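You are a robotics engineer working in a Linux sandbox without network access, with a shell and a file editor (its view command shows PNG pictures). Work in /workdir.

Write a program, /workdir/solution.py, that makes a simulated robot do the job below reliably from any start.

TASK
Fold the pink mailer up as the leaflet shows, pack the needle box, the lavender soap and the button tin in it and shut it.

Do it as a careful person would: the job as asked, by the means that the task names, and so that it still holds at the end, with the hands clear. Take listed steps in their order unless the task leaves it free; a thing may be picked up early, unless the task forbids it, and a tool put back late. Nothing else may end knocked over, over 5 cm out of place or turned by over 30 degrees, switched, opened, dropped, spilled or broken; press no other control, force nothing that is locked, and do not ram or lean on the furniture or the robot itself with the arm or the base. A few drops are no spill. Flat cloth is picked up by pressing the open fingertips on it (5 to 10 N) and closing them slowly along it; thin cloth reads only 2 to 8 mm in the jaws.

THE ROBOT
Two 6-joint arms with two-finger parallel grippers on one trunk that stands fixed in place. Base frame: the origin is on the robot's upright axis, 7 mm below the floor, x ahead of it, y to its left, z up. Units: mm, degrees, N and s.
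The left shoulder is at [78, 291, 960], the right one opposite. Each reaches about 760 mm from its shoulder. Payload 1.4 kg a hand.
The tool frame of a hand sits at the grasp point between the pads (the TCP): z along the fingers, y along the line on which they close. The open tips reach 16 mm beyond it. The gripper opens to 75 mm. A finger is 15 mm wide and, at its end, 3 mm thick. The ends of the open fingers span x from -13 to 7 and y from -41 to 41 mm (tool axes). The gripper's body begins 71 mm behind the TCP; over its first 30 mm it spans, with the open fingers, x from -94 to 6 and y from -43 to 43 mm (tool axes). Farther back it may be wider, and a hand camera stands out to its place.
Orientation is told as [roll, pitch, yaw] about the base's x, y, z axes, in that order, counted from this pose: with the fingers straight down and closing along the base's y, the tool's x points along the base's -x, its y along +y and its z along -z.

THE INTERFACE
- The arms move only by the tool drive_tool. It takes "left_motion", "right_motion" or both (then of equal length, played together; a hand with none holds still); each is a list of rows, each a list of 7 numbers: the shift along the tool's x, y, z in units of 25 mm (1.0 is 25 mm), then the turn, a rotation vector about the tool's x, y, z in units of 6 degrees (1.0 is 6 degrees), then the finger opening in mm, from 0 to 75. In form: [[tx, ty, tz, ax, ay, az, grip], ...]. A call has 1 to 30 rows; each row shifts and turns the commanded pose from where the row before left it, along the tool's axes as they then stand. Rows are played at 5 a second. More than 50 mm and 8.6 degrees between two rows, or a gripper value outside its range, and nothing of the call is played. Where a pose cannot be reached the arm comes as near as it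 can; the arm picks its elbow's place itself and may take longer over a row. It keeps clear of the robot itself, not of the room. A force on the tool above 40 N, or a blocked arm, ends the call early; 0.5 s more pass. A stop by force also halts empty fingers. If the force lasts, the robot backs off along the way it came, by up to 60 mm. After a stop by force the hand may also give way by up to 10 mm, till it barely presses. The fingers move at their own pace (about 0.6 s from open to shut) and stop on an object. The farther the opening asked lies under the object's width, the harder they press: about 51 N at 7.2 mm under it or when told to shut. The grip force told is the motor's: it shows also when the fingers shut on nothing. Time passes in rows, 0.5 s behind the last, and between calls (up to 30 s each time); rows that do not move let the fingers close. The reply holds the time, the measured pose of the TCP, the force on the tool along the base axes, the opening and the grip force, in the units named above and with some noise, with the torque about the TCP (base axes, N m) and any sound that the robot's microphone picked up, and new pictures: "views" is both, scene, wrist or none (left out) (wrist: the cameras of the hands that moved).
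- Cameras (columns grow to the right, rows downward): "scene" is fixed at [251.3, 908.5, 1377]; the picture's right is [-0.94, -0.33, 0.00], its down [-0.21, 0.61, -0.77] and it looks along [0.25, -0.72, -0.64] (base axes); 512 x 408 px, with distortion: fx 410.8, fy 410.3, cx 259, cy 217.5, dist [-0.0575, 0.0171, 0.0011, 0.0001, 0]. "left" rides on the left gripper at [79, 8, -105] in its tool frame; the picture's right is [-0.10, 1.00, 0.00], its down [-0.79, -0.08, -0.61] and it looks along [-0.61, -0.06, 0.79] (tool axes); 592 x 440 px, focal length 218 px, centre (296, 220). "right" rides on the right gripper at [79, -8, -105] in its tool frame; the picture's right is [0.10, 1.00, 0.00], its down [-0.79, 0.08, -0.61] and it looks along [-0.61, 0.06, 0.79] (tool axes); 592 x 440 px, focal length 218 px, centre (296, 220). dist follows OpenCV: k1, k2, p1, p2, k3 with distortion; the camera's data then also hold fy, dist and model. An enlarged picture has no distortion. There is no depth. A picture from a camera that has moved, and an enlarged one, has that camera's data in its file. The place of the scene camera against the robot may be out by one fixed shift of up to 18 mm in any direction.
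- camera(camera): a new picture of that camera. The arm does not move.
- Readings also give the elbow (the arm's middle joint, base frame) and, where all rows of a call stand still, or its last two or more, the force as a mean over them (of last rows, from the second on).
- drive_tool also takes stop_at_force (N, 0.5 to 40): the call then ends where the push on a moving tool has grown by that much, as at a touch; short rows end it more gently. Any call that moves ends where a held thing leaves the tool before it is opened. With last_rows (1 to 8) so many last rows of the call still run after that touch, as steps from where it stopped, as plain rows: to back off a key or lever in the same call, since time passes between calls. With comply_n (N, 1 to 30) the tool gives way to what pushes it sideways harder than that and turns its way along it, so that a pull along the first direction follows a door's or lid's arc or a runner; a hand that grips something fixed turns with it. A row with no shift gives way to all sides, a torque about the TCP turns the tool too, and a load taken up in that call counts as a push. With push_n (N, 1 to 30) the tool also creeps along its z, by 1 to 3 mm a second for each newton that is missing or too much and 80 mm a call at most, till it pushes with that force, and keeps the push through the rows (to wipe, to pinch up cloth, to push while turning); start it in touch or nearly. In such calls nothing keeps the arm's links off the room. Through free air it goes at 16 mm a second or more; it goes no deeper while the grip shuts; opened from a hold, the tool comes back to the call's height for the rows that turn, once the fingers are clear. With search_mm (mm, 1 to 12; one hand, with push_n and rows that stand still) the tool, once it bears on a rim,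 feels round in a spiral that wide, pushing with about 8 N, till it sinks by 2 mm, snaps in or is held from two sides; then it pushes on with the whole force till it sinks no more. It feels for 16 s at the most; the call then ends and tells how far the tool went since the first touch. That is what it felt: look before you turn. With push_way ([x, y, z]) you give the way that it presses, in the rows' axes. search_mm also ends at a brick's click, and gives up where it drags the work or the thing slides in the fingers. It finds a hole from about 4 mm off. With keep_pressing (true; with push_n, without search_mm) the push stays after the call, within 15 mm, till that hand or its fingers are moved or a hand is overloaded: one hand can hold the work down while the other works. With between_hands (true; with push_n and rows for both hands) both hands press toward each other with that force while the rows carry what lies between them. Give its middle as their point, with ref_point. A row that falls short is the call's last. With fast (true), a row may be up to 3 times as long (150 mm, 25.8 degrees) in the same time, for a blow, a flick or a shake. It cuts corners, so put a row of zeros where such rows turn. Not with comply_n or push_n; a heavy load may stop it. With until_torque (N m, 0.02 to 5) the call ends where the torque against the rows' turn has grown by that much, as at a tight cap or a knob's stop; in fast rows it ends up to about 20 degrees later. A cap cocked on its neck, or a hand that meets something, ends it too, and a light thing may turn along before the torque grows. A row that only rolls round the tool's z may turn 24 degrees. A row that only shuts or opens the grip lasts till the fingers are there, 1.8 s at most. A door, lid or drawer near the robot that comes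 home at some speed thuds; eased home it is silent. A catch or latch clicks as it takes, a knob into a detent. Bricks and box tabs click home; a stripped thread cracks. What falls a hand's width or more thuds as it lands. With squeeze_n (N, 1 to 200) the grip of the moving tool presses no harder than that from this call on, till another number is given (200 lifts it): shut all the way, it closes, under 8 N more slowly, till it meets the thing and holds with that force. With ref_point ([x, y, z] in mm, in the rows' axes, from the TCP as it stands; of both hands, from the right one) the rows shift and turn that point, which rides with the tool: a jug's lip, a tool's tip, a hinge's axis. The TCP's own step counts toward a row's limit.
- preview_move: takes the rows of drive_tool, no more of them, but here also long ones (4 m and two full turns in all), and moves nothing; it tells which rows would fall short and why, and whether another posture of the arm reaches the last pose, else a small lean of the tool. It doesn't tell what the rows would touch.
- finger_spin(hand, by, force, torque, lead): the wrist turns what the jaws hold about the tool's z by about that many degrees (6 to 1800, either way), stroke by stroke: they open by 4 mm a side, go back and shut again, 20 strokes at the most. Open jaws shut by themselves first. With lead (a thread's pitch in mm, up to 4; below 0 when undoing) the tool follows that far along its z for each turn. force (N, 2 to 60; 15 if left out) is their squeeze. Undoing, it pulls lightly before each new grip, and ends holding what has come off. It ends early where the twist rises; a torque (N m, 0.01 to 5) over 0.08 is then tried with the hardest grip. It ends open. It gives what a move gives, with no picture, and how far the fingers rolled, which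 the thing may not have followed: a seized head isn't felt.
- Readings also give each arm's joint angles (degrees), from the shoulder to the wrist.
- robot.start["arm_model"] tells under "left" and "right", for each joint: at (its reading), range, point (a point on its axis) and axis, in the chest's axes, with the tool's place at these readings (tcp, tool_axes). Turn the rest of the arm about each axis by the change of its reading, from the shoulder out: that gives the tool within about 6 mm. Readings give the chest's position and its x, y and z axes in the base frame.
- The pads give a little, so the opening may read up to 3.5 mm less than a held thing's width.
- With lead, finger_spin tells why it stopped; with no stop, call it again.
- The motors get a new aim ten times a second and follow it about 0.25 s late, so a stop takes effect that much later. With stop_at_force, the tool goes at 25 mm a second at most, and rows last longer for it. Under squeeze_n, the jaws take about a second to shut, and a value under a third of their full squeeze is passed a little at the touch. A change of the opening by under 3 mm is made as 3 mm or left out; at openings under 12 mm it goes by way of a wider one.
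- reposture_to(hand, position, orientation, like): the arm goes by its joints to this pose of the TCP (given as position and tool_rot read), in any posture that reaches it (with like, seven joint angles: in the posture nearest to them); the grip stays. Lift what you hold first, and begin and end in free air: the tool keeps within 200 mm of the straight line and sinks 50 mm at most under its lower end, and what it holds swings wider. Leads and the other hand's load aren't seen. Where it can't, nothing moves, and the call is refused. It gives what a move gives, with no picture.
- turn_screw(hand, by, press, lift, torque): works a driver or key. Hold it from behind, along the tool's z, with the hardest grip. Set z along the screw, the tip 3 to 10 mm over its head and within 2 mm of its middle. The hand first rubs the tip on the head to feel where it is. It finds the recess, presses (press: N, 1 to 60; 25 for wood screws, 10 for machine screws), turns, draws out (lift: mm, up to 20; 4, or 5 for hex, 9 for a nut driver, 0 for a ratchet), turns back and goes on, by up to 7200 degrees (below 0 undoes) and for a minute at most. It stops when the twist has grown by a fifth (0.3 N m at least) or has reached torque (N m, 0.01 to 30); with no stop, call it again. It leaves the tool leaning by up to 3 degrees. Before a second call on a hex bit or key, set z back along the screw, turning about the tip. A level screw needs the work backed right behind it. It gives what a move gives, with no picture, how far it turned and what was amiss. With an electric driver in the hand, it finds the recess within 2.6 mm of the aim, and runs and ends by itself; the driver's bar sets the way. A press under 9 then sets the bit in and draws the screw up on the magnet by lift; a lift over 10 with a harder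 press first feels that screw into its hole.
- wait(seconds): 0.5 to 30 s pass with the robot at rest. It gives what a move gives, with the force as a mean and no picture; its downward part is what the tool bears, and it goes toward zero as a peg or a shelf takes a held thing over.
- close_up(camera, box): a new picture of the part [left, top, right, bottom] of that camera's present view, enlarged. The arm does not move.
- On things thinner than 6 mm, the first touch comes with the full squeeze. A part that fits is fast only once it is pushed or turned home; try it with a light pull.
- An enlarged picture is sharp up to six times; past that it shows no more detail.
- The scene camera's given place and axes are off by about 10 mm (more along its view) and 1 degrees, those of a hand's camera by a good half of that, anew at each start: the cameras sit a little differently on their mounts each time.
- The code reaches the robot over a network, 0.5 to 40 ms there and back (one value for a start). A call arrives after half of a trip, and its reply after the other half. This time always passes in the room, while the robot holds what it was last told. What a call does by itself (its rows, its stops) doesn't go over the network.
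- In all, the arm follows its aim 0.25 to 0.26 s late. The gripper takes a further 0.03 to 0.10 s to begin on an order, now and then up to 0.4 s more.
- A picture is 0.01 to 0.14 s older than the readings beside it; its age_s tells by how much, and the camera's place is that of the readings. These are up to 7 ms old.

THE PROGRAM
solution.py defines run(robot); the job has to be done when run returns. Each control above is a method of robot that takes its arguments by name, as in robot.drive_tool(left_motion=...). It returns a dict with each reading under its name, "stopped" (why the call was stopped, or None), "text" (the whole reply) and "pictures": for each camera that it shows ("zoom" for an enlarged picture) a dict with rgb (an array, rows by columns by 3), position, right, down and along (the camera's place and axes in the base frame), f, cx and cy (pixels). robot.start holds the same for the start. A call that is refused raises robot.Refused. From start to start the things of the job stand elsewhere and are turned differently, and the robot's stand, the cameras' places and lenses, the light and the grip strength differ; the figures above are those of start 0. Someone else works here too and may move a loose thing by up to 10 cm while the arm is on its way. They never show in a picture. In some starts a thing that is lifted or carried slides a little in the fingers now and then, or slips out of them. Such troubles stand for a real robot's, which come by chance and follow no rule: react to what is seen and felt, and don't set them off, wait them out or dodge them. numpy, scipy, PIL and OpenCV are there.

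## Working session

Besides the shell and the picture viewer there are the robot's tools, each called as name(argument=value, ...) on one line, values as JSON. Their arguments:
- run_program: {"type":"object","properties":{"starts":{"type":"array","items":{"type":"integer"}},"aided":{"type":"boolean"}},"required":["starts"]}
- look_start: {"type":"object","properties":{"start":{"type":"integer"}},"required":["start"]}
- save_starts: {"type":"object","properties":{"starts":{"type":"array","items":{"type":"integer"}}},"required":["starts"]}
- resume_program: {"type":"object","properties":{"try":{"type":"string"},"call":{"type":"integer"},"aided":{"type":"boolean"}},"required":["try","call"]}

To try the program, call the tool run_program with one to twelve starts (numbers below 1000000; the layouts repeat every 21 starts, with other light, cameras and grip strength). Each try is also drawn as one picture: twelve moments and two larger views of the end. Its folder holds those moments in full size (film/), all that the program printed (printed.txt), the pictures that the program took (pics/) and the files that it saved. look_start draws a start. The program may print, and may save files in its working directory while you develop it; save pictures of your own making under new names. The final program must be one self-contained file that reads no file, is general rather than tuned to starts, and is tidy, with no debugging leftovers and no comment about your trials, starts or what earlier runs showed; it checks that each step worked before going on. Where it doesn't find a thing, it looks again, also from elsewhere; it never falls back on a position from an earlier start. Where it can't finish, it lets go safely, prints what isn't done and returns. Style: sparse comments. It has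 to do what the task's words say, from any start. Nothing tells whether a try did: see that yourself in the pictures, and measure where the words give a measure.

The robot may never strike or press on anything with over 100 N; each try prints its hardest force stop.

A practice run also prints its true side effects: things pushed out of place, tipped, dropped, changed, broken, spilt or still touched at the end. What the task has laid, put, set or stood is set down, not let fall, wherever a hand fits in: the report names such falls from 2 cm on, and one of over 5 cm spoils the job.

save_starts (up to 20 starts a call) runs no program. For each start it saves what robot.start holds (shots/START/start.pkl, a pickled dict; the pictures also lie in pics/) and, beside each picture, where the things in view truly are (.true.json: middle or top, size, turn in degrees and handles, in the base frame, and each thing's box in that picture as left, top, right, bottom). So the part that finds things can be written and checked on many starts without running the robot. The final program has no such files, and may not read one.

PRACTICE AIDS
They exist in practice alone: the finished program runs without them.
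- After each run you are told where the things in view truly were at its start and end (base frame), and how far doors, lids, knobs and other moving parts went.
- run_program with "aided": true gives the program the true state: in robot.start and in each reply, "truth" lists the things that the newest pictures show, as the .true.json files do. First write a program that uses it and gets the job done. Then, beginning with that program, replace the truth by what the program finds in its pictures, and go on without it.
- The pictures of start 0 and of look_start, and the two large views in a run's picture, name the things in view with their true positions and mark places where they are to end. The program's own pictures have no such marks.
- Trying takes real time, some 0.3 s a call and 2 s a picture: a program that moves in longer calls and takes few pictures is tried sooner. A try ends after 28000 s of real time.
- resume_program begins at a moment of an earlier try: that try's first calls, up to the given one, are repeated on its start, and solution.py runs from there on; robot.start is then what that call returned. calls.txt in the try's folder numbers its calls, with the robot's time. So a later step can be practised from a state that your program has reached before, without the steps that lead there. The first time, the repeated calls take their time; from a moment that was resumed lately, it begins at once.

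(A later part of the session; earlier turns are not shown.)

```bash
cd /workdir && cat src/30_model.py src/40_vision.py
```

```text
# ---------------------------------------------------------------- the mailer's shape

CARD = 2.8
HALF_LENGTH, HALF_DEPTH, HEIGHT = 98.4, 56.5, 73.0


def both_halves(half):
    return half + [(-u, v) for u, v in reversed(half)]


def cut_blank():
    """The panels of the flat blank, parents first: name -> (parent, point on the crease, its axis, outline)."""
    ear = [(95, 60), (144.5, 60), (148.4, 64), (148.4, 111.7), (123.3, 125.8), (95, 127.5)]
    wing = [(87, 132.7), (98.8, 134.3), (109, 138), (118, 143.2), (130.5, 153.3), (142, 165.4),
            (152.3, 179.5), (152.3, 210.7), (87, 234)]
    panels = {
        'floor': (None, (0, 0), X, both_halves([(98.4, -56.5), (98.4, 56.5)])),
        'front': ('floor', (0, -56.5), -X, both_halves([(4, -119), (9.7, -124), (11.3, -129.3),
                                                        (95, -129.3), (95, -56.5)])),
        'back': ('floor', (0, 56.5), X, both_halves([(95, 56.5), (95, 129.8)])),
        'lid': ('back', (0, 129.8), X, both_halves([(87, 129.8), (87, 239.4)])),
        'tuck': ('lid', (0, 239.4), X, both_halves([(83.3, 239.4), (83.3, 285), (82, 293), (76.5, 301.3),
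                                                    (69.5, 305.9), (61, 307.5)])),
    }
    for s in (-1, 1):
        for name, parent, crease, outline in (
                ('front ear', 'front', 95, [(u, -v) for u, v in reversed(ear)]),
                ('back ear', 'back', 95, ear),
                ('wing', 'lid', 87, wing),
                ('outer', 'floor', 98.4, [(98.4, -58), (171.4, -58), (171.4, 58), (98.4, 58)]),
                ('top', ('outer', s), 171.4, [(171.4, -54), (178.2, -54), (178.2, 54), (171.4, 54)]),
                ('inner', ('top', s), 178.2, [(178.2, -53.7), (251, -50.8), (251, -41), (254.3, -39),
                                              (254.3, -21), (251, -19), (251, 19), (254.3, 21),
                                              (254.3, 39), (251, 41), (251, 50.8), (178.2, 53.7)])):
            panels[name, s] = (parent, (s * crease, 0), -s * Y, [(s * u, v) for u, v in outline[::s]])
    return {name: (parent, vec(*pivot, 0), axis, np.array(outline, float))
            for name, (parent, pivot, axis, outline) in panels.items()}


PANELS = cut_blank()
NAMES = list(PANELS)
CREASES = NAMES[1:]


def edge_samples(spacing=5.0):
    """Points along the panels' outlines: panel number, place and outward way in the flat blank."""
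    samples = []
    for number, (_, _, _, outline) in enumerate(PANELS.values()):
        for a, b in zip(outline, np.roll(outline, -1, 0)):
            count = int(np.linalg.norm(b - a) / spacing)
            along = unit(b - a)
            samples += [(number, *(a + (b - a) * (i + 0.5) / count), 0, along[1], -along[0], 0)
                        for i in range(count)]
    samples = np.array(samples)
    return samples[:, 0].astype(int), samples[:, 1:4], samples[:, 4:]


def panel_chart():
    """The flat blank at 2 px/mm, each panel drawn with its number."""
    chart = np.full((1400, 1400), 255, np.uint8)
    for number, (_, _, _, outline) in enumerate(PANELS.values()):
        cv2.fillPoly(chart, [np.round(outline * 2 + 700).astype(np.int32)], number)
    return chart


EDGE_PANEL, EDGE_POINT, EDGE_OUTWARD = edge_samples()
CHART = panel_chart()
CHART_GAPS = np.array([ndimage.distance_transform_edt(CHART[::2, ::2] != number) for number in range(len(NAMES))],
                      np.float32)


class Mailer:
    """Where the mailer is and how far each crease is folded."""

    def __init__(self, state):
        self.state = np.array(state, float)  # x, y, z, yaw, roll about the front crease, the creases

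    @property
    def centre(self):
        return self.state[:3].copy()

    @property
    def table(self):
        return self.state[2] - CARD / 2

    @property
    def yaw(self):
        return self.state[3]

    @property
    def pose(self):
        return self.state[[0, 1, 3]]

    @property
    def axes(self):
        return turn(Z * self.yaw)

    def __getitem__(self, crease):
        return self.state[5 + CREASES.index(crease)]

    def __setitem__(self, crease, angle):
        self.state[5 + CREASES.index(crease)] = angle

    def folded(self, angles):
        copy = Mailer(self.state)
        for crease, angle in angles.items():
            copy[crease] = angle
        return copy

    def moved(self, x, y, yaw):
        return Mailer([x, y, self.state[2], yaw, *self.state[4:]])

    def rolled(self, angle):
        """The mailer with its front wall flat on the table and all the rest raised about that crease."""
        copy = self.folded({'front': angle})
        copy.state[4] = angle
        return copy

    def at(self, u, v, w):
        return self.centre + self.axes @ vec(u, v, w)

    def way(self, u, v, w=0):
        return self.axes @ vec(u, v, w)

    def local(self, point):
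        return (point - self.centre) @ self.axes

    def placements(self):
        """For each panel, the turn and the shift that take it from the flat blank to its place."""
        turns = [self.axes @ turn(X * self.state[4])]
        shifts = [self.at(0, -HALF_DEPTH, 0) + HALF_DEPTH * turns[0][:, 1]]
        for name, angle in zip(CREASES, self.state[5:]):
            parent, pivot, axis, _ = PANELS[name]
            i, fold = NAMES.index(parent), turn(axis * angle)
            turns.append(turns[i] @ fold)
            shifts.append(shifts[i] + turns[i] @ (pivot - fold @ pivot))
        return np.array(turns), np.array(shifts)

    def on(self, panel, u, v, w=0):
        """Where a point of the flat blank is now, and its panel's axes."""
        turns, shifts = self.placements()
        i = NAMES.index(panel)
        return shifts[i] + turns[i] @ vec(u, v, w), turns[i]

    def cast(self, eye, rays):
        """How far along each ray each panel is met (inf where it is missed)."""
        reach = np.full((len(NAMES), len(rays)), np.inf)
        for number, (axes, shift) in enumerate(zip(*self.placements())):
            start, way = (eye - shift) @ axes, rays @ axes
            far = -start[2] / np.where(abs(way[:, 2]) < 1e-9, 1e-9, way[:, 2])
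            spot = np.clip((start[:2] + way[:, :2] * far[:, None]) * 2 + 700.5, 0, 1399).astype(int)
            met = (far > 0) & (CHART[spot[:, 1], spot[:, 0]] == number)
            reach[number, met] = far[met]
        return reach

    def distance(self, points, skip=()):
        """How far points are from the card."""
        least = np.full(points.shape[:-1], 75, np.float32)
        for name, gaps, axes, shift in zip(NAMES, CHART_GAPS, *self.placements()):
            if name not in skip:
                height = abs(points @ axes[:, 2] - shift @ axes[:, 2])
                near = height < least
                u, v = np.clip((points[near] - shift) @ axes[:, :2] + 350.5, 0, 699).astype(int).T
                least[near] = np.minimum(least[near], np.hypot(gaps[v, u], height[near]))
        return least - CARD / 2


class Thing:
    """One of the things to pack: its size, its place in the mailer, its colour and where it was last seen."""

    def __init__(self, name, size, slot, colour):
        self.name, self.size, self.slot, self.colour = name, vec(*size), slot, colour
        self.round = size[0] == size[1]
        self.middle, self.yaw, self.packed = None, 0.0, False
        rim = [heading(angle) for angle in range(0, 360, 15)] if self.round else [X + Y, X - Y, Y - X, -X - Y]
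        self.corners = np.vstack([rim + Z, rim - Z]) * self.size / 2

    @property
    def axes(self):
        return turn(Z * self.yaw)


def things_to_pack():
    def green(pink, warm, bright):
        return (pink < -0.38) & (warm > -0.15) & (bright > 3.1)

    def purple(pink, warm, bright):
        return (pink > 0.3) & (pink - 1.5 * warm > 0.32) & (bright > 3.5)

    def blue(pink, warm, bright):
        return (warm < -0.18) & (abs(pink) < 0.25) & (bright - warm > 3.7)

    return [Thing('needle box', (85, 45, 16), (-55.5, 5), green), Thing('lavender soap', (75, 50, 17), (53, 5), purple),
            Thing('button tin', (51, 51, 17), (-2.5, 0), blue)]

# ---------------------------------------------------------------- seeing

class View:
    """A picture with its camera."""

    def __init__(self, picture, rig, arm=None):
        self.arm, self.rig = arm, rig
        self.rgb = np.asarray(picture['rgb'])
        self.size = vec(self.rgb.shape[1], self.rgb.shape[0])
        self.f = vec(picture['f'], picture.get('fy', picture['f']))
        self.middle = vec(picture['cx'], picture['cy']) - 0.5
        if 'dist' in picture:
            lens = np.array([[self.f[0], 0, self.middle[0]], [0, self.f[1], self.middle[1]], [0, 0, 1]])
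            self.rgb = cv2.undistort(self.rgb, lens, np.asarray(picture['dist'], float))
        axes = Rotation.from_matrix(np.array([picture[k] for k in ('right', 'down', 'along')]).T).as_matrix()
        self.told = np.array(picture['position'], float), axes
        self.postures = {each: each.q.copy() for each in rig.arms}
        self.widths = [each.width for each in rig.arms]
        if arm:
            if not hasattr(arm, 'camera'):
                tip, tool = arm.reading
                arm.camera = (self.told[0] - tip) @ tool, tool.T @ axes
            tool = axes @ arm.camera[1].T
            self.postures[arm] = solve(arm.side, self.told[0] - tool @ arm.camera[0], tool)[0]
        red, green, blue = np.moveaxis(np.log(cv2.GaussianBlur(self.rgb.astype(np.float32), (0, 0), 0.8) + 4), 2, 0)
        self.tones = np.dstack([red + blue - 2 * green, red - blue, red])  # pinkness, warmth, brightness
        self.place()

    def place(self, slip=np.zeros(6)):
        """Work out the camera's true pose; slip is a further small shift and turn of it."""
        if self.arm:
            point, axes, _ = chain(self.arm.side, self.postures[self.arm] + self.arm.offsets)
            self.hand = point + slip[:3], turn(slip[3:]) @ axes
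            self.eye = self.hand[0] + self.hand[1] @ (self.arm.camera[0] + self.arm.mount[:3])
            self.axes = self.hand[1] @ turn(self.arm.mount[3:]) @ self.arm.camera[1]
        else:
            mount = self.rig.scene_mount + slip * 0.3
            self.eye, self.axes = self.told[0] + mount[:3], turn(mount[3:]) @ self.told[1]

    def project(self, points):
        seen = (points - self.eye) @ self.axes
        return seen[..., :2] / np.maximum(seen[..., 2:], 1e-3) * self.f + self.middle

    def rays(self, pixels):
        flat = (np.asarray(pixels, float) - self.middle) / self.f
        return np.concatenate([flat, np.ones(flat.shape[:-1] + (1,))], -1) @ self.axes.T

    def ground(self, pixels, height):
        rays = self.rays(pixels)
        return self.eye + rays * (height - self.eye[2]) / np.minimum(rays[..., 2:], -1e-3)

    def within(self, pixels, margin=2):
        return ((pixels >= margin) & (pixels <= self.size - 1 - margin)).all(-1)

    def sample(self, pixels):
        """The tones at a two-dimensional array of pixels."""
        pixels = np.clip(pixels, -9, 2000).astype(np.float32)
        return cv2.remap(self.tones, pixels[..., 0], pixels[..., 1], cv2.INTER_LINEAR,
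                         borderMode=cv2.BORDER_REPLICATE)

    def robot(self):
        """Where the robot's own parts are in the picture."""
        mask = np.zeros(self.rgb.shape[:2], np.uint8)
        for (arm, q), width in zip(self.postures.items(), self.widths):
            own = arm is self.arm
            rims = (balls(arm.side, q + arm.offsets, width)[:, None]
                    + (BALL_RADIUS[:, None, None] + (2 if own else 9)) * (self.axes[:, :2] @ COMPASS[:, ::3]).T)
            for part in np.split(rims, BALL_GROUPS)[:3 if own else None]:
                part = part[(part - self.eye) @ self.axes[:, 2] > 15]
                if len(part):
                    cv2.fillConvexPoly(mask, cv2.convexHull(self.project(part).astype(np.int32)), 1)
        return mask

    def clear(self, pixels):
        """Which pixels lie in the picture and are not covered by the robot."""
        columns, rows = np.moveaxis(np.clip(pixels + 0.5, 0, self.size - 1).astype(int), -1, 0)
        return self.within(pixels) & (self.robot[rows, columns] == 0)


def is_pink(tones):
    return (tones[..., 0] > 0.18) & (tones[..., 0] < 0.75) & (tones[..., 1] < 0.7) & (tones[..., 2] > 4.3)


def is_wood(tones):
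    return (tones[..., 0] < 0.03) & (tones[..., 1] > 0.15) & (tones[..., 2] > 4.4)


def fingertips(view):
    """The pixels of the two open fingers' ends."""
    found = []
    for x, y in view.project(view.hand[0] + (TIP_MARKS - TIP) @ view.hand[1].T).astype(int):
        patch = view.rgb[y - 30:y + 45, x - 36:x + 36].max(2).astype(np.float32)
        patch = cv2.resize(cv2.GaussianBlur(patch, (0, 0), 0.6), None, fx=4, fy=4, interpolation=cv2.INTER_CUBIC)
        dark, light = np.percentile(patch[-60:], 10), np.median(patch[:150])
        labels = ndimage.label(ndimage.binary_opening(patch < (dark + light) / 2, np.ones((7, 7))))[0]
        if light < dark + 50 or not labels[-1].any():
            return None
        rows, columns = np.nonzero(labels == np.bincount(labels[-1][labels[-1] > 0]).argmax())
        end = rows <= rows.min() + 6
        found.append([(columns[end].mean() + 0.5) / 4 - 0.5 + x - 36, rows.min() / 4 - 0.5 + y - 30])
    return np.array(found)


def match_edges(view, mailer, reach):
    """Pair the mailer's outline with pink edges up to reach mm away: panel, flat point, pixel, normal."""
    turns, shifts = mailer.placements()
    turns, shifts = turns[EDGE_PANEL], shifts[EDGE_PANEL]
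    points = shifts + np.einsum('nij,nj->ni', turns, EDGE_POINT)
    outward, face = np.einsum('nij,nj->ni', turns, EDGE_OUTWARD), turns[:, :, 2]
    pixels = view.project(points)
    along = view.project(points + np.cross(face, outward)) - pixels
    normal = along[:, ::-1] * [1, -1] / (np.linalg.norm(along, axis=1, keepdims=True) + 1e-9)
    normal *= np.sign(((view.project(points + outward) - pixels) * normal).sum(1, keepdims=True))
    rim = CARD / 2 * np.sign(((view.project(points + face) - pixels) * normal).sum(1, keepdims=True))
    pixels = view.project(points + face * rim)
    depth = (points - view.eye) @ view.axes[:, 2]
    scale = view.f[0] / np.maximum(depth, 1)
    use = np.nonzero((depth > 30) & view.clear(pixels))[0]
    for gap in (1.0, 4.0):
        beside = pixels[use] + normal[use] * np.maximum(gap * scale[use, None], gap * 0.75)
        use = use[np.isinf(mailer.cast(view.eye, view.rays(beside))).all(0)]
    if not len(use):
        return use, np.zeros((0, 3)), np.zeros((0, 2)), np.zeros((0, 2)), use
    span = np.clip(reach * scale[use], 2.5, 70)
    steps = np.arange(-int(span.max()) - 4, int(span.max()) + 5)
    line = pixels[use, None] + normal[use, None] * steps[:, None]
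    tones = view.sample(line)
    level = tones[..., 0] - 0.12
    edge = ((level[:, 3:-4] > 0) & (level[:, 4:-3] <= 0) & is_pink(tones)[:, :-7] & is_wood(tones)[:, 7:]
            & (tones[:, 7:, 2] > tones[:, :-7, 2] - 0.6) & view.within(line)[:, 7:])
    away = np.where(edge, abs(steps[3:-4] + 0.5), np.inf)
    best, good = away.argmin(1) + 3, away.min(1) <= span
    before, after = level[good, best[good]], level[good, best[good] + 1]
    hit = use[good]
    found = pixels[hit] + normal[hit] * (steps[best[good]] + before / (before - after))[:, None]
    return EDGE_PANEL[hit], EDGE_POINT[hit] + Z * rim[hit], found, normal[hit], EDGE_PANEL[use]


def edge_errors(view, placements, match):
    panel, flat, found, normal, _ = match
    points = placements[1][panel] + np.einsum('nij,nj->ni', placements[0][panel], flat)
    return ((view.project(points) - found) * normal).sum(1)


def improve(errors, values, prior, spread, tolerance):
    """Robust Gauss-Newton steps on pixel errors, held to a prior; returns the values and their spread."""
    free = np.nonzero(spread)[0]
    base = errors(values)
    slope = np.stack([errors(values + 0.02 * np.eye(len(values))[i]) - base for i in free], 1) / 0.02
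    hold, step = np.diag(spread[free] ** -2.0), np.zeros(len(free))
    for _ in range(5):
        weight = 0.25 / (tolerance ** 2 + (base + slope @ step) ** 2)
        normal = slope.T @ (slope * weight[:, None]) + hold
        step = np.linalg.solve(normal, hold @ (prior - values)[free] - slope.T @ (base * weight))
    values, spread = values.copy(), spread.copy()
    values[free] += step
    spread[free] = np.sqrt(np.diag(np.linalg.inv(normal)))
    errors(values)
    return values, spread


def table_grid(height, cell):
    x, y = np.meshgrid(np.arange(0, 1000, cell), np.arange(-750, 850, cell), indexing='ij')
    return np.dstack([x, y, np.full(x.shape, height)]).astype(float)


def find_blank(views, height, cell=8):
    """Search the whole table for the flat blank; returns it and the share of it that was seen."""
    grid = table_grid(height, cell)
    votes = np.zeros(grid.shape[:2], np.float32)
    for view in views:
        pixels = view.project(grid)
        tones = view.sample(pixels)
        votes += view.within(pixels) * (is_pink(tones).astype(np.float32) - is_wood(tones))
    half = 330 // cell
    votes = np.pad(np.clip(votes, -1, 1), half)
    around = np.dstack(np.meshgrid(*[np.arange(-half, half + 1) * cell] * 2, indexing='ij'))
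    best = (-np.inf, None)
    for yaw in range(-270, 90, 3):
        spot = np.clip(around @ turn(Z * yaw)[:2, :2] * 2 + 700, 0, 1399).astype(int)
        shape = CHART[spot[..., 1], spot[..., 0]] < 255
        pattern = 2.0 * shape - ndimage.binary_dilation(shape, iterations=3)
        _, score, _, (j, i) = cv2.minMaxLoc(cv2.matchTemplate(votes, pattern.astype(np.float32), cv2.TM_CCORR))
        if score / abs(pattern).sum() > best[0]:
            best = score / abs(pattern).sum(), Mailer([*grid[i, j], yaw, 0] + [0] * len(CREASES))
    return best[1], best[0]


def calibrate(rig, views, blank):
    """Fit the joints' offsets, the cameras' mounts and the flat blank's place to pictures of the blank."""
    marks = {}
    for arm in rig.arms:
        own = [view for view in views if view.arm is arm]
        seen = [tips for tips in map(fingertips, own) if tips is not None]
        if not seen:
            raise Trouble(f'the {arm.side} camera does not show its fingertips')
        marks[own[0]] = np.median(seen, 0)

    def apply(values):
        blank.state[:4], rig.scene_mount = values[:4], values[4:10]
        for arm, part in zip(rig.arms, values[10:].reshape(2, 2, 6)):
            arm.offsets, arm.mount = part
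        for view in views:
            view.place()

    def errors(values):
        apply(values)
        placements = blank.placements()
        tips = [(view.project(view.hand[0] + (TIP_MARKS - TIP) @ view.hand[1].T) - pixels).ravel()
                for view, pixels in marks.items()]
        return np.concatenate(tips * 150 + [edge_errors(view, placements, match) * min(1, 400 / view.f[0])
                                            for view, match in zip(views, matches)])

    prior = np.r_[blank.state[:4], np.zeros(30)]
    spread = np.r_[30, 30, 12, 5, [12] * 3, [1] * 3, ([0.6] * 3 + [1.2] * 2 + [2] + [4] * 3 + [0.5] * 3) * 2] / 3
    values = prior
    for reach in (0, 40, 40, 25, 25, 15, 10, 6, 6):
        matches = [match_edges(view, blank, reach) for view in views] if reach else []
        values = improve(errors, values, prior, spread, max(reach / 5, 1.5))[0]
    return np.median(abs(errors(values)[1200:])), sum(len(m[0]) for m in matches) / sum(len(m[4]) for m in matches)


def track(views, mailer, spread, reaches=(20, 12, 6, 4)):
    """Fit the mailer's state to some pictures, given how far each value may be off; returns the new spread."""
    size = len(mailer.state)

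    def errors(values):
        mailer.state = values[:size].copy()
        placements = mailer.placements()
        for i, slip in enumerate(values[size:].reshape(-1, 6)):
            if (slip != slips[i]).any():
                slips[i] = slip
                views[i].place(slip)
        return np.concatenate([edge_errors(view, placements, match) for view, match in zip(views, matches)])

    slips = np.zeros((len(views), 6))
    for view in views:
        view.place()
    values = prior = np.r_[mailer.state, slips.ravel()]
    spread = np.r_[spread, ([1.3] * 3 + [0.3] * 3) * len(views)]
    for reach in reaches:
        matches = [match_edges(view, mailer, reach) for view in views]
        values, left = improve(errors, values, prior, spread, max(reach / 5, 0.8))
    return left[:size]
```

```bash
cd /workdir && cat src/42_table.py src/45_plan.py src/50_survey.py
```

```text
# ---------------------------------------------------------------- the table and the things on it

CELL, BOARD = 4, 8.0
COMPASS = np.array([heading(angle)[:2] for angle in range(0, 360, 15)]).T


def box_distance(points, middle, half, axes=np.eye(3)):
    return np.linalg.norm(np.maximum(abs((points - middle) @ axes) - half, 0), axis=-1)


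def cells(points):
    return tuple(np.moveaxis(np.clip((points[..., :2] + [0, 750]) / CELL + 0.5, 0, [249, 399]).astype(int), -1, 0))


class Table:
    """The table top: where it ends, where the low board lies on it and where anything tall stands."""

    def __init__(self, views, blank, things):
        self.height, self.things = blank.table, things
        grid, shades = table_grid(self.height, CELL), []
        for view in views:
            pixels = view.project(grid)
            tones, clear = view.sample(pixels), view.clear(pixels)
            if (clear & is_wood(tones)).sum() > 2000:
                tones -= np.median(tones[clear & is_wood(tones)], 0)
                shades.append(np.ma.array(tones[..., :2], mask=np.dstack([~clear | (tones[..., 2] < -0.7)] * 2)))
        pink, warm = np.moveaxis(cv2.medianBlur(np.ma.median(np.ma.stack(shades), 0).filled(1), 5), 2, 0)
        wood, covered = (abs(pink) < 0.06) & (abs(warm - 0.05) < 0.12), blank.distance(grid) < 12
        middle = (grid[..., 0] < 480) & (abs(grid[..., 1] - 150) < 400) & ~covered
        self.offset, self.inward = front_edge(grid[middle], wood[middle])
        top = self.inland(grid) > 12
        near = np.zeros_like(top)
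        for thing in things:
            thing.middle = brightest_spot(thing, views, grid[top & (grid[..., 0] < 800)] + (BOARD + 9) * Z)
            near |= np.linalg.norm(grid - thing.middle, axis=2) < 125
        taken = ndimage.binary_opening(top & ~wood & ~covered, iterations=4)
        self.low, self.tall = (CELL * ndimage.distance_transform_edt(~chart) - 2 for chart in (
            taken, ndimage.binary_opening(taken & ~near & (grid[..., 0] > 600), iterations=4)))

    def inland(self, points):
        return points @ self.inward - self.offset

    def room(self, points):
        """How far points are from everything on the table but the mailer."""
        index = cells(points)
        gaps = np.hypot(self.low[index], np.maximum(points[..., 2] - self.height - BOARD, 0))
        for thing in self.things:
            if not thing.packed:
                gaps = np.minimum(gaps, box_distance(points, thing.middle, thing.size / 2, thing.axes))
        return np.minimum(gaps, self.tall[index])

    def lack(self, mailer, poses):
        """By how many mm the mailer would lack room, or a stand for its floor, in each of some poses."""
        def placed(points):
            return points @ np.swapaxes(spin(Z, poses[..., 2]), -1, -2) + poses[..., None, :] * [1, 1, 0]

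        turns, shifts = (each[EDGE_PANEL[::5]] for each in mailer.moved(0, 0, 0).placements())
        outline = shifts + np.einsum('nij,nj->ni', turns, EDGE_POINT[::5])
        feet = np.array([(u, v, 0) for u in (-80, 80) for v in (-50, 50)])
        return np.maximum(15 - self.room(placed(outline)).min(-1), 20 - self.inland(placed(feet)).min(-1))


def front_edge(spots, wood):
    """The line that best parts the wood from what lies before it: its offset and the way across it."""
    lines = []
    for way in map(heading, range(-35, 36)):
        counts, marks = np.histogram(spots @ way, 200, (-200, 600), weights=2.0 * wood - 1)
        lines += zip(np.cumsum(counts), marks[1:], itertools.repeat(way))
    return min(lines, key=lambda line: line[0])[1:]


def brightest_spot(thing, views, spots):
    """Of some spots, the one round which a thing's colour is seen the most."""
    votes = np.zeros((250, 400))
    for view in views:
        pixels = view.project(spots)
        seen = view.within(pixels)
        columns, rows = pixels[seen].round().astype(int).T
        votes[cells(spots[seen])] += thing.colour(*view.tones[rows, columns].T)
    return spots[ndimage.gaussian_filter(votes, 5)[cells(spots)].argmax()]


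def outline_of(thing, view, within):
    """How far the patch of a thing's colour near its last place reaches in each direction of a picture."""
    mask = cv2.morphologyEx(thing.colour(*np.moveaxis(view.tones, 2, 0)).astype(np.uint8), cv2.MORPH_CLOSE, np.ones((5, 5)))
    best = 0.45, None
    for contour in cv2.findContours(mask, cv2.RETR_EXTERNAL, cv2.CHAIN_APPROX_SIMPLE)[0]:
        pixels = cv2.convexHull(contour)[:, 0]
        ground = view.ground(pixels, thing.middle[2])
        share = cv2.contourArea(ground[:, :2].astype(np.float32)) / thing.size[:2].prod()
        if best[0] < share < 2.2 and np.linalg.norm(ground.mean(0) - thing.middle) < within and view.within(pixels).all():
            best = share, (pixels @ COMPASS).max(0) + 1.6
    return best[1]


def locate(thing, views, within):
    """Fit a thing's place to the pictures that show it whole and near its last place; returns whether any did."""
    def fit(outlines, spread):
        def errors(values):
            corners = values[:3] + thing.corners @ turn(Z * values[3]).T
            return np.concatenate([(view.project(corners) @ COMPASS).max(0) - reach for view, reach in outlines])

        view, reach = outlines[0]
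        fits = [np.r_[view.ground(COMPASS @ reach / 12, thing.middle[2]), yaw] for yaw in range(0, 180, 15)]
        values = prior = min(fits, key=lambda each: abs(errors(each)).sum())
        for _ in range(4):
            values = improve(errors, values, prior, vec(30, 30, spread, 0 if thing.round else 30), 1.0)[0]
        return values, np.std(errors(values)) < 1 + view.f[0] / np.linalg.norm(values[:3] - view.eye)

    outlines = [(view, outline_of(thing, view, within)) for view in views]
    outlines = [each for each in outlines if each[1] is not None and fit([each], 0)[1]]
    if outlines:
        values = fit(outlines, 1.5)[0]
        thing.middle, thing.yaw = values[:3], values[3]
    return bool(outlines)

# ---------------------------------------------------------------- keeping clear

def hand_balls():
    """Balls that fill the shut hand: place from the fingertips, radius, finger (-1, 0, 1) and room wanted."""
    balls = []
    for finger in (-1, 1):
        for back, radius, across in ((3, 1.5, [0]), (6, 1.7, [-1]), (9, 2, [-2]), (13, 2.4, [-11, -4, 3]),
                                     (18, 2.8, [-18, -7, 3]), (25, 3.5, [-26, -12, 2]), (34, 5, [-34, -17, 1]),
                                     (45, 7, [-42, -22, -1]), (58, 10, [-58, -32, -4]), (73, 12, [-79, -42, -5])):
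            balls += [(x, finger * radius, -back, radius, finger, min(back * 0.2 - 0.5, 10)) for x in across]
    balls += [(x, y, -92, 14, 0, 10) for x in (-80, -55, -30, -5) for y in (-29, 0, 29)]
    balls += [(-42, 0, -back, 32, 0, 12) for back in (125, 155)]
    balls += [(x, 0, -128, 10, 0, 10) for x in (10, 30, 50)] + [(84, 0, -131, 23, 0, 10)]
    return np.array(balls, float)


def all_attitudes():
    leans = [turn(heading(around) * tilt) for tilt in range(0, 101, 10)
             for around in np.linspace(0, 360, max(4 * round(6.4 * sin(tilt) + 0.45), 1), endpoint=False)]
    return (np.array(leans)[:, None] @ DOWN @ spin(Z, np.arange(0, 360, 15))).reshape(-1, 3, 3)


def pinching(normal, play=(0,)):
    """Attitudes that close along a way, give or take some degrees of twist."""
    first = np.roll(attitude(normal, Z + 0.001 * X), -1, 1)
    both = np.array([first, first @ spin(Z, 180)])
    return (both[:, None, None] @ spin(Y, np.arange(0, 360, 5))[:, None] @ spin(Z, vec(*play))).reshape(-1, 3, 3)


HAND, PALM_EDGE = hand_balls(), vec(8, 0, -87)
BALL_RADIUS = np.r_[HAND[:, 3], 34, 40, 54, 52, 50, 48, 47, 47, 42, 42, 42, 50]
BALL_ROOM = np.r_[HAND[:, 5], [14] * 12]
BALL_GROUPS = [24, 48, 62, 66, 68, 74]  # finger, finger, palm, camera, wrist, forearm, upper arm
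BULKY, COARSE = BALL_RADIUS > 6, (BALL_RADIUS > 11) | (BALL_RADIUS < 1.6)
ATTITUDES = all_attitudes()
PLATE = vec(60, 0, 873), vec(125, 425, 22)


def balls(side, q, grip):
    tip, axes, joints = chain(side, q)
    hand = tip[..., None, :] + (HAND[:, :3] + np.outer(HAND[:, 4], Y) * grip / 2) @ np.swapaxes(axes, -1, -2)
    (shoulder, _), (elbow, across), (cuff, _), (wrist, motor) = joints[1:5]
    crook = elbow + 0.06 * (cuff - elbow) + 0.22 * np.cross(cuff - elbow, across)
    links = [wrist, wrist + 64 * motor, *np.linspace(crook, cuff, 6), *np.linspace(shoulder, elbow, 5)[1:]]
    return np.concatenate([hand, np.stack(links, -2)], -2)


def leaning(side, q, push):
    """The posture to command for a push: the robot keeps that one, too, clear of itself."""
    return q + np.degrees(torques(side, q, push) / STIFFNESS) * (1 + GEAR_LOSS)


def sweep(arm, path):
    """The arm's balls along a path, as it goes and as it is commanded."""
    postures = []
    for point in (point for point in path if 'alone' not in point):
        for q in point['q'], leaning(arm.side, point['q'], point.get('push', 0 * Z)):
            if not postures or span(np.array(postures), q).min() > 4:
                postures.append(q)
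    return list(balls(arm.side, np.array(postures), 20))


def jostling(points, others):
    """By how many mm an arm's balls are too near to the robot's plate or to the other arm's."""
    points, radius = points[..., COARSE, :], BALL_RADIUS[COARSE]
    gaps = box_distance(points, *PLATE) + 6
    for other in others:
        apart = distance.cdist(other[COARSE], points.reshape(-1, 3)) - radius[:, None]
        gaps = np.minimum(gaps, apart.min(0).reshape(gaps.shape))
    return (20 + radius - gaps).max(-1) * 1.5


class Planner:
    """Finds postures and paths that keep the hands clear of the mailer, the table's things and each other."""

    def __init__(self, rig, table):
        self.rig, self.table = rig, table
        self.chance = np.random.default_rng(0)

    def body(self, arm):
        return [balls(arm.side, solve(arm.side, *pose)[0], arm.grip) for pose in (arm.aim, arm.command)]

    def crowding(self, arm, q, grip, shapes, others, touch=(), least=0):
        """By how many mm each posture lacks the room it wants."""
        points = balls(arm.side, q, grip)
        gaps = np.minimum(points[..., 2] - self.table.height + 2, self.table.room(points))
        for shape in shapes:
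            gaps = np.minimum(gaps, shape.distance(points, touch))
            if touch:
                gaps[..., BULKY] = np.minimum(gaps[..., BULKY], shape.distance(points[..., BULKY, :]) + 8)
        gaps[..., 0] -= arm.load
        return np.maximum((np.maximum(BALL_ROOM, least) + BALL_RADIUS - gaps).max(-1), jostling(points, others))

    def hindrance(self, arm, q, grip, point, others):
        """The cost of some postures at a stroke's point, from the room they lack and from how far they yield."""
        shapes = [] if 'hug' in point else [point['shape'], *point.get('later', ())]
        lack = self.crowding(arm, q + arm.offsets, grip, shapes, others, point.get('touch', ()))
        cost = np.zeros(len(q))
        fair = lack < 14
        if 'push' in point and fair.any():
            command = leaning(arm.side, q[fair], point['push'])
            lack[fair] = np.maximum(lack[fair], jostling(balls(arm.side, command, grip), others))
            over = np.maximum(np.maximum(JOINT_LOW - command, command - JOINT_HIGH) + 2, 0).sum(1)
            cost[fair] = (span(command, q[fair]) / 8) ** 2 + over ** 2
        return cost + np.maximum(lack, 0) ** 2 / 2

    def stroke(self, arm, points, others=(), limit=90):
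        """Choose the hand's attitude at each point of a stroke; returns its cost and its waypoints.

        A point names at (a place, or a function of the attitudes) and the mailer's shape by then. It may
        name the attitudes allowed (options), a cost of them (wish) and the panels that the fingers may touch.
        """
        layers, grip = [], 0
        for point in points:
            grip = point.get('grip', grip)
            axes = point.get('options', point['shape'].axes @ ATTITUDES)
            cost = point.get('wish', lambda _: 0)(axes) + np.zeros(len(axes))
            axes, cost = axes[cost < 25], cost[cost < 25]
            at = point['at'](axes) if callable(point['at']) else np.tile(point['at'], (len(axes), 1))
            q, slack = arm.joints_for(at, axes)
            cost += 3 / np.maximum(slack - 2, 0.1) + (q[:, 4] / 75) ** 8
            borne = (at[:, 2] > self.table.height + 5) | (self.table.inland(at) > 15)
            at, axes, q, cost = (values[borne & (slack > 3.5)] for values in (at, axes, q, cost))
            before = np.zeros(len(q), int)
            if layers:
                _, last_axes, last_q, last_cost, _ = layers[-1]
                last_axes = point.get('turned', np.eye(3)) @ last_axes
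                change = 12 * point.get('steady', 1) * (3 - axes.reshape(-1, 9) @ last_axes.reshape(-1, 9).T)
                change += last_cost + 99 * (abs(q[:, 5:] - last_q[:, 5]) > 70)
                before, cost = change.argmin(1), cost + change.min(1)
            order, enough = np.argsort(cost), limit
            for first in range(0, len(order), 100):
                batch = order[first:first + 100]
                if cost[batch[0]] < enough:
                    cost[batch] += self.hindrance(arm, q[batch], grip, point, () if 'alone' in point else others)
                    enough = min(enough, cost[batch].min() + (0.01 if point is points[-1] else 20))
            if not (cost < enough).any():
                return np.inf, None
            layers.append([values[cost < enough] for values in (at, axes, q + arm.offsets, cost, before)])
        path, index = [], layers[-1][3].argmin()
        for point, (at, axes, q, _, before) in zip(points[::-1], layers[::-1]):
            path.insert(0, dict(point, at=at[index], axes=axes[index], q=q[index]))
            index = before[index]
        return layers[-1][3].min(), path

    def route(self, arm, goal, mailer, grip=None):
        """Waypoints through free air from the arm's aim to a posture."""
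        ends, others = np.array([solve(arm.side, *arm.aim)[0], goal]), self.body(self.rig.other(arm))
        grip = arm.grip if grip is None else grip
        tight = self.crowding(arm, ends, grip, [mailer], others, least=10)

        def free(a, b):
            q = np.linspace(a, b, int(span(a, b).max() / 1.6) + 2)
            allowed = np.maximum((tight + 1 - span(q[..., None, :], ends) / 2).max(-1), -3)
            return (self.crowding(arm, q, grip, [mailer], others, least=10) <= allowed).all(0)

        stops, trail = [ends[0]], self.connect(arm.side, ends, free)
        while trail:
            reached = max(i for i, stop in enumerate(trail) if i == 0 or free(stops[-1], stop))
            stops, trail = stops + [trail[reached]], trail[reached + 1:]
        postures = np.vstack([np.linspace(a, b, int(span(a, b) / 6.5) + 2)[1:] for a, b in zip(stops, stops[1:])])
        tips, tools, _ = chain(arm.side, postures)
        return [dict(at=at, axes=axes, step=np.clip(at[2] - self.table.height, 6, 22 if arm.load else 45), push=0 * Z,
                     grip=grip) for at, axes in zip(tips, tools)]

    def connect(self, side, ends, free):
        """Grow a tree of free moves from each end till they meet; returns the postures after the first."""
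        trees = [[[end]] for end in ends]
        for growth in range(60):
            tips = [np.array([branch[-1] for branch in tree]) for tree in trees]
            gaps = span(tips[0][:, None], tips[1])
            lengths = gaps + span(tips[0], ends[0])[:, None] + span(tips[1], ends[1])
            order = np.argsort(lengths if growth < 2 else gaps * self.chance.uniform(0.4, 1, gaps.shape), axis=None)
            for first in range(0, min(len(order), 60 if growth < 2 else 6), 6):
                near, far = np.unravel_index(order[first:first + 6], gaps.shape)
                for i in np.nonzero(free(tips[0][near], tips[1][far]))[0]:
                    return trees[0][near[i]][1:] + trees[1][far[i]][::-1]
            for tree, nodes in zip(trees, tips):
                parents, grown = self.sprouts(nodes, ends) if growth else sidesteps(side, nodes[0])
                tree += [tree[parents[i]] + [grown[i]] for i in np.nonzero(free(nodes[parents], grown))[0][:10]]
        raise Trouble('a hand finds no free way')

    def sprouts(self, nodes, ends):
        lures = ends.mean(0) + [0, -15, 0, 0, 0, 0] + self.chance.normal(0, [25, 20, 25, 35, 35, 45], (25, 6))
        lures = np.clip(lures, np.maximum(JOINT_LOW + 6, [-180, -180, 35, -180, -180, -180]), JOINT_HIGH - 6)
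        parents = span(lures[:, None], nodes).argmin(1)
        share = self.chance.uniform(4, 22, 25) / span(lures, nodes[parents])
        return parents, nodes[parents] + (lures - nodes[parents]) * np.minimum(share, 1)[:, None]


def sidesteps(side, q):
    """A posture, and those with the hand drawn back, raised or shifted from it without being turned."""
    tip, axes, _ = chain(side, q)
    shifts = [0 * Z, -50 * axes[:, 2], -100 * axes[:, 2], 45 * Z, 100 * Z,
              *[90 * heading(angle) + 20 * Z for angle in range(90, 271, 45)]]
    postures, slack = solve(side, tip + np.array(shifts), np.tile(axes, (len(shifts), 1, 1)))
    postures = postures[slack >= min(slack[0], 5)]
    return np.zeros(len(postures), int), postures


def span(a, b):
    """The length of a move between two postures, in weighted degrees."""
    return np.linalg.norm((a - b) * [1.3, 1.2, 1.1, 0.9, 0.9, 0.9], axis=-1)


# ---------------------------------------------------------------- getting to know the place

USUAL_TABLE = 742.0
EYE, GAZE = vec(81, 0, -121), vec(-0.4, 0, 0.92)
PARKED = {'left': vec(25, 5, 95, 70, 0, 0), 'right': vec(-25, 5, 95, 70, 0, 0)}


def by_joints(arm, q):
    """Waypoints from the arm's aim to a posture, straight in its joints."""
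    start = solve(arm.side, *arm.aim)[0]
    count = int(abs((q - start) * [2, 2, 2, 1.2, 1.2, 1]).max() / 5.5) + 2
    return [dict(zip(('at', 'axes'), chain(arm.side, each)[:2]), step=40) for each in np.linspace(start, q, count)[1:]]


def lookouts(arm, target, count):
    """Postures, as unlike as can be, from which the hand's camera looks down on a target."""
    swing = np.clip(bearing(target - SHOULDER[arm.side]), -45, 45)
    q = np.random.default_rng(0).uniform([swing - 45, -10, 40, 0, -40, -95], [swing + 45, 60, 125, 82, 40, 95], (30000, 6))
    tip, axes, joints = chain(arm.side, q)
    eye, gaze = tip + axes @ EYE, axes @ GAZE
    safe = ((gaze[:, 2] < -0.6) & (abs(tip[:, 2] - target[2] - 215) < 85) & (eye[:, 2] - target[2] > 200)
            & (abs(np.stack([tip, eye])[..., 0] - 385) < 155).all(0) & (joints[4][0][:, 0] < 540)
            & (tip[:, 1] * np.sign(SHOULDER[arm.side][1]) > -120))
    miss = np.linalg.norm(eye + gaze * (target[2] - eye[:, 2:]) / gaze[:, 2:] - target, axis=1)[safe]
    found = q[safe][np.argsort(np.maximum(miss, 90), kind='stable')[:120]]
    chosen = [found[0]]
    while len(chosen) < count:
        gaps = np.linalg.norm((found[:, None] - chosen) * [1.5, 1.5, 1, 1, 1, 0.5], axis=2)
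        chosen.append(found[gaps.min(1).argmax()])
    return sorted(chosen, key=lambda each: each[5])


def tour(rig, arm, postures):
    """Take a picture from each of some postures, learning on the way how the joints lag."""
    views, ways, errors = [], [], []
    for q in postures:
        rig.move(arm, *by_joints(arm, q), dict(rows=2))
        ways.append(arm.way)
        errors.append(arm.joints_for(*arm.aim)[0] - arm.q)
        views.append(rig.view(arm))
    arm.lag += (np.array(ways) * errors).sum(0) / (len(ways) + 3)
    arm.sag += np.sum(errors, 0) / (len(ways) + 5)
    rig.move(arm, *by_joints(arm, PARKED[arm.side]))
    return views


def survey(rig, blank, things, count):
    """Calibrate both arms and all cameras on the flat blank, and chart the table round it."""
    views = [rig.view()]
    for arm in rig.arms:
        views += tour(rig, arm, lookouts(arm, blank.at(0, 60, 0), count))
    postures = [arm.joints_for(*arm.aim)[0] for arm in rig.arms]
    print('   calibrate %.2f %.2f' % calibrate(rig, views, blank))  # DEBUG
    for arm, q in zip(rig.arms, postures):
        arm.aim = chain(arm.side, q + arm.offsets)[:2]
    Table(views, blank, things)
    for x, y in np.median([thing.middle[:2] for thing in things], 0), (500, -100), (400, -400), (450, 450):
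        arm = rig.left if y > 200 else rig.right
        views += tour(rig, arm, lookouts(arm, vec(x, y, blank.table), 3))
        table = Table(views, blank, things)
        if all([locate(thing, views[2 * count + 1:], 60) for thing in things]):
            table.views = views  # DEBUG
            return table
    raise Trouble('not all three things are to be seen')
```

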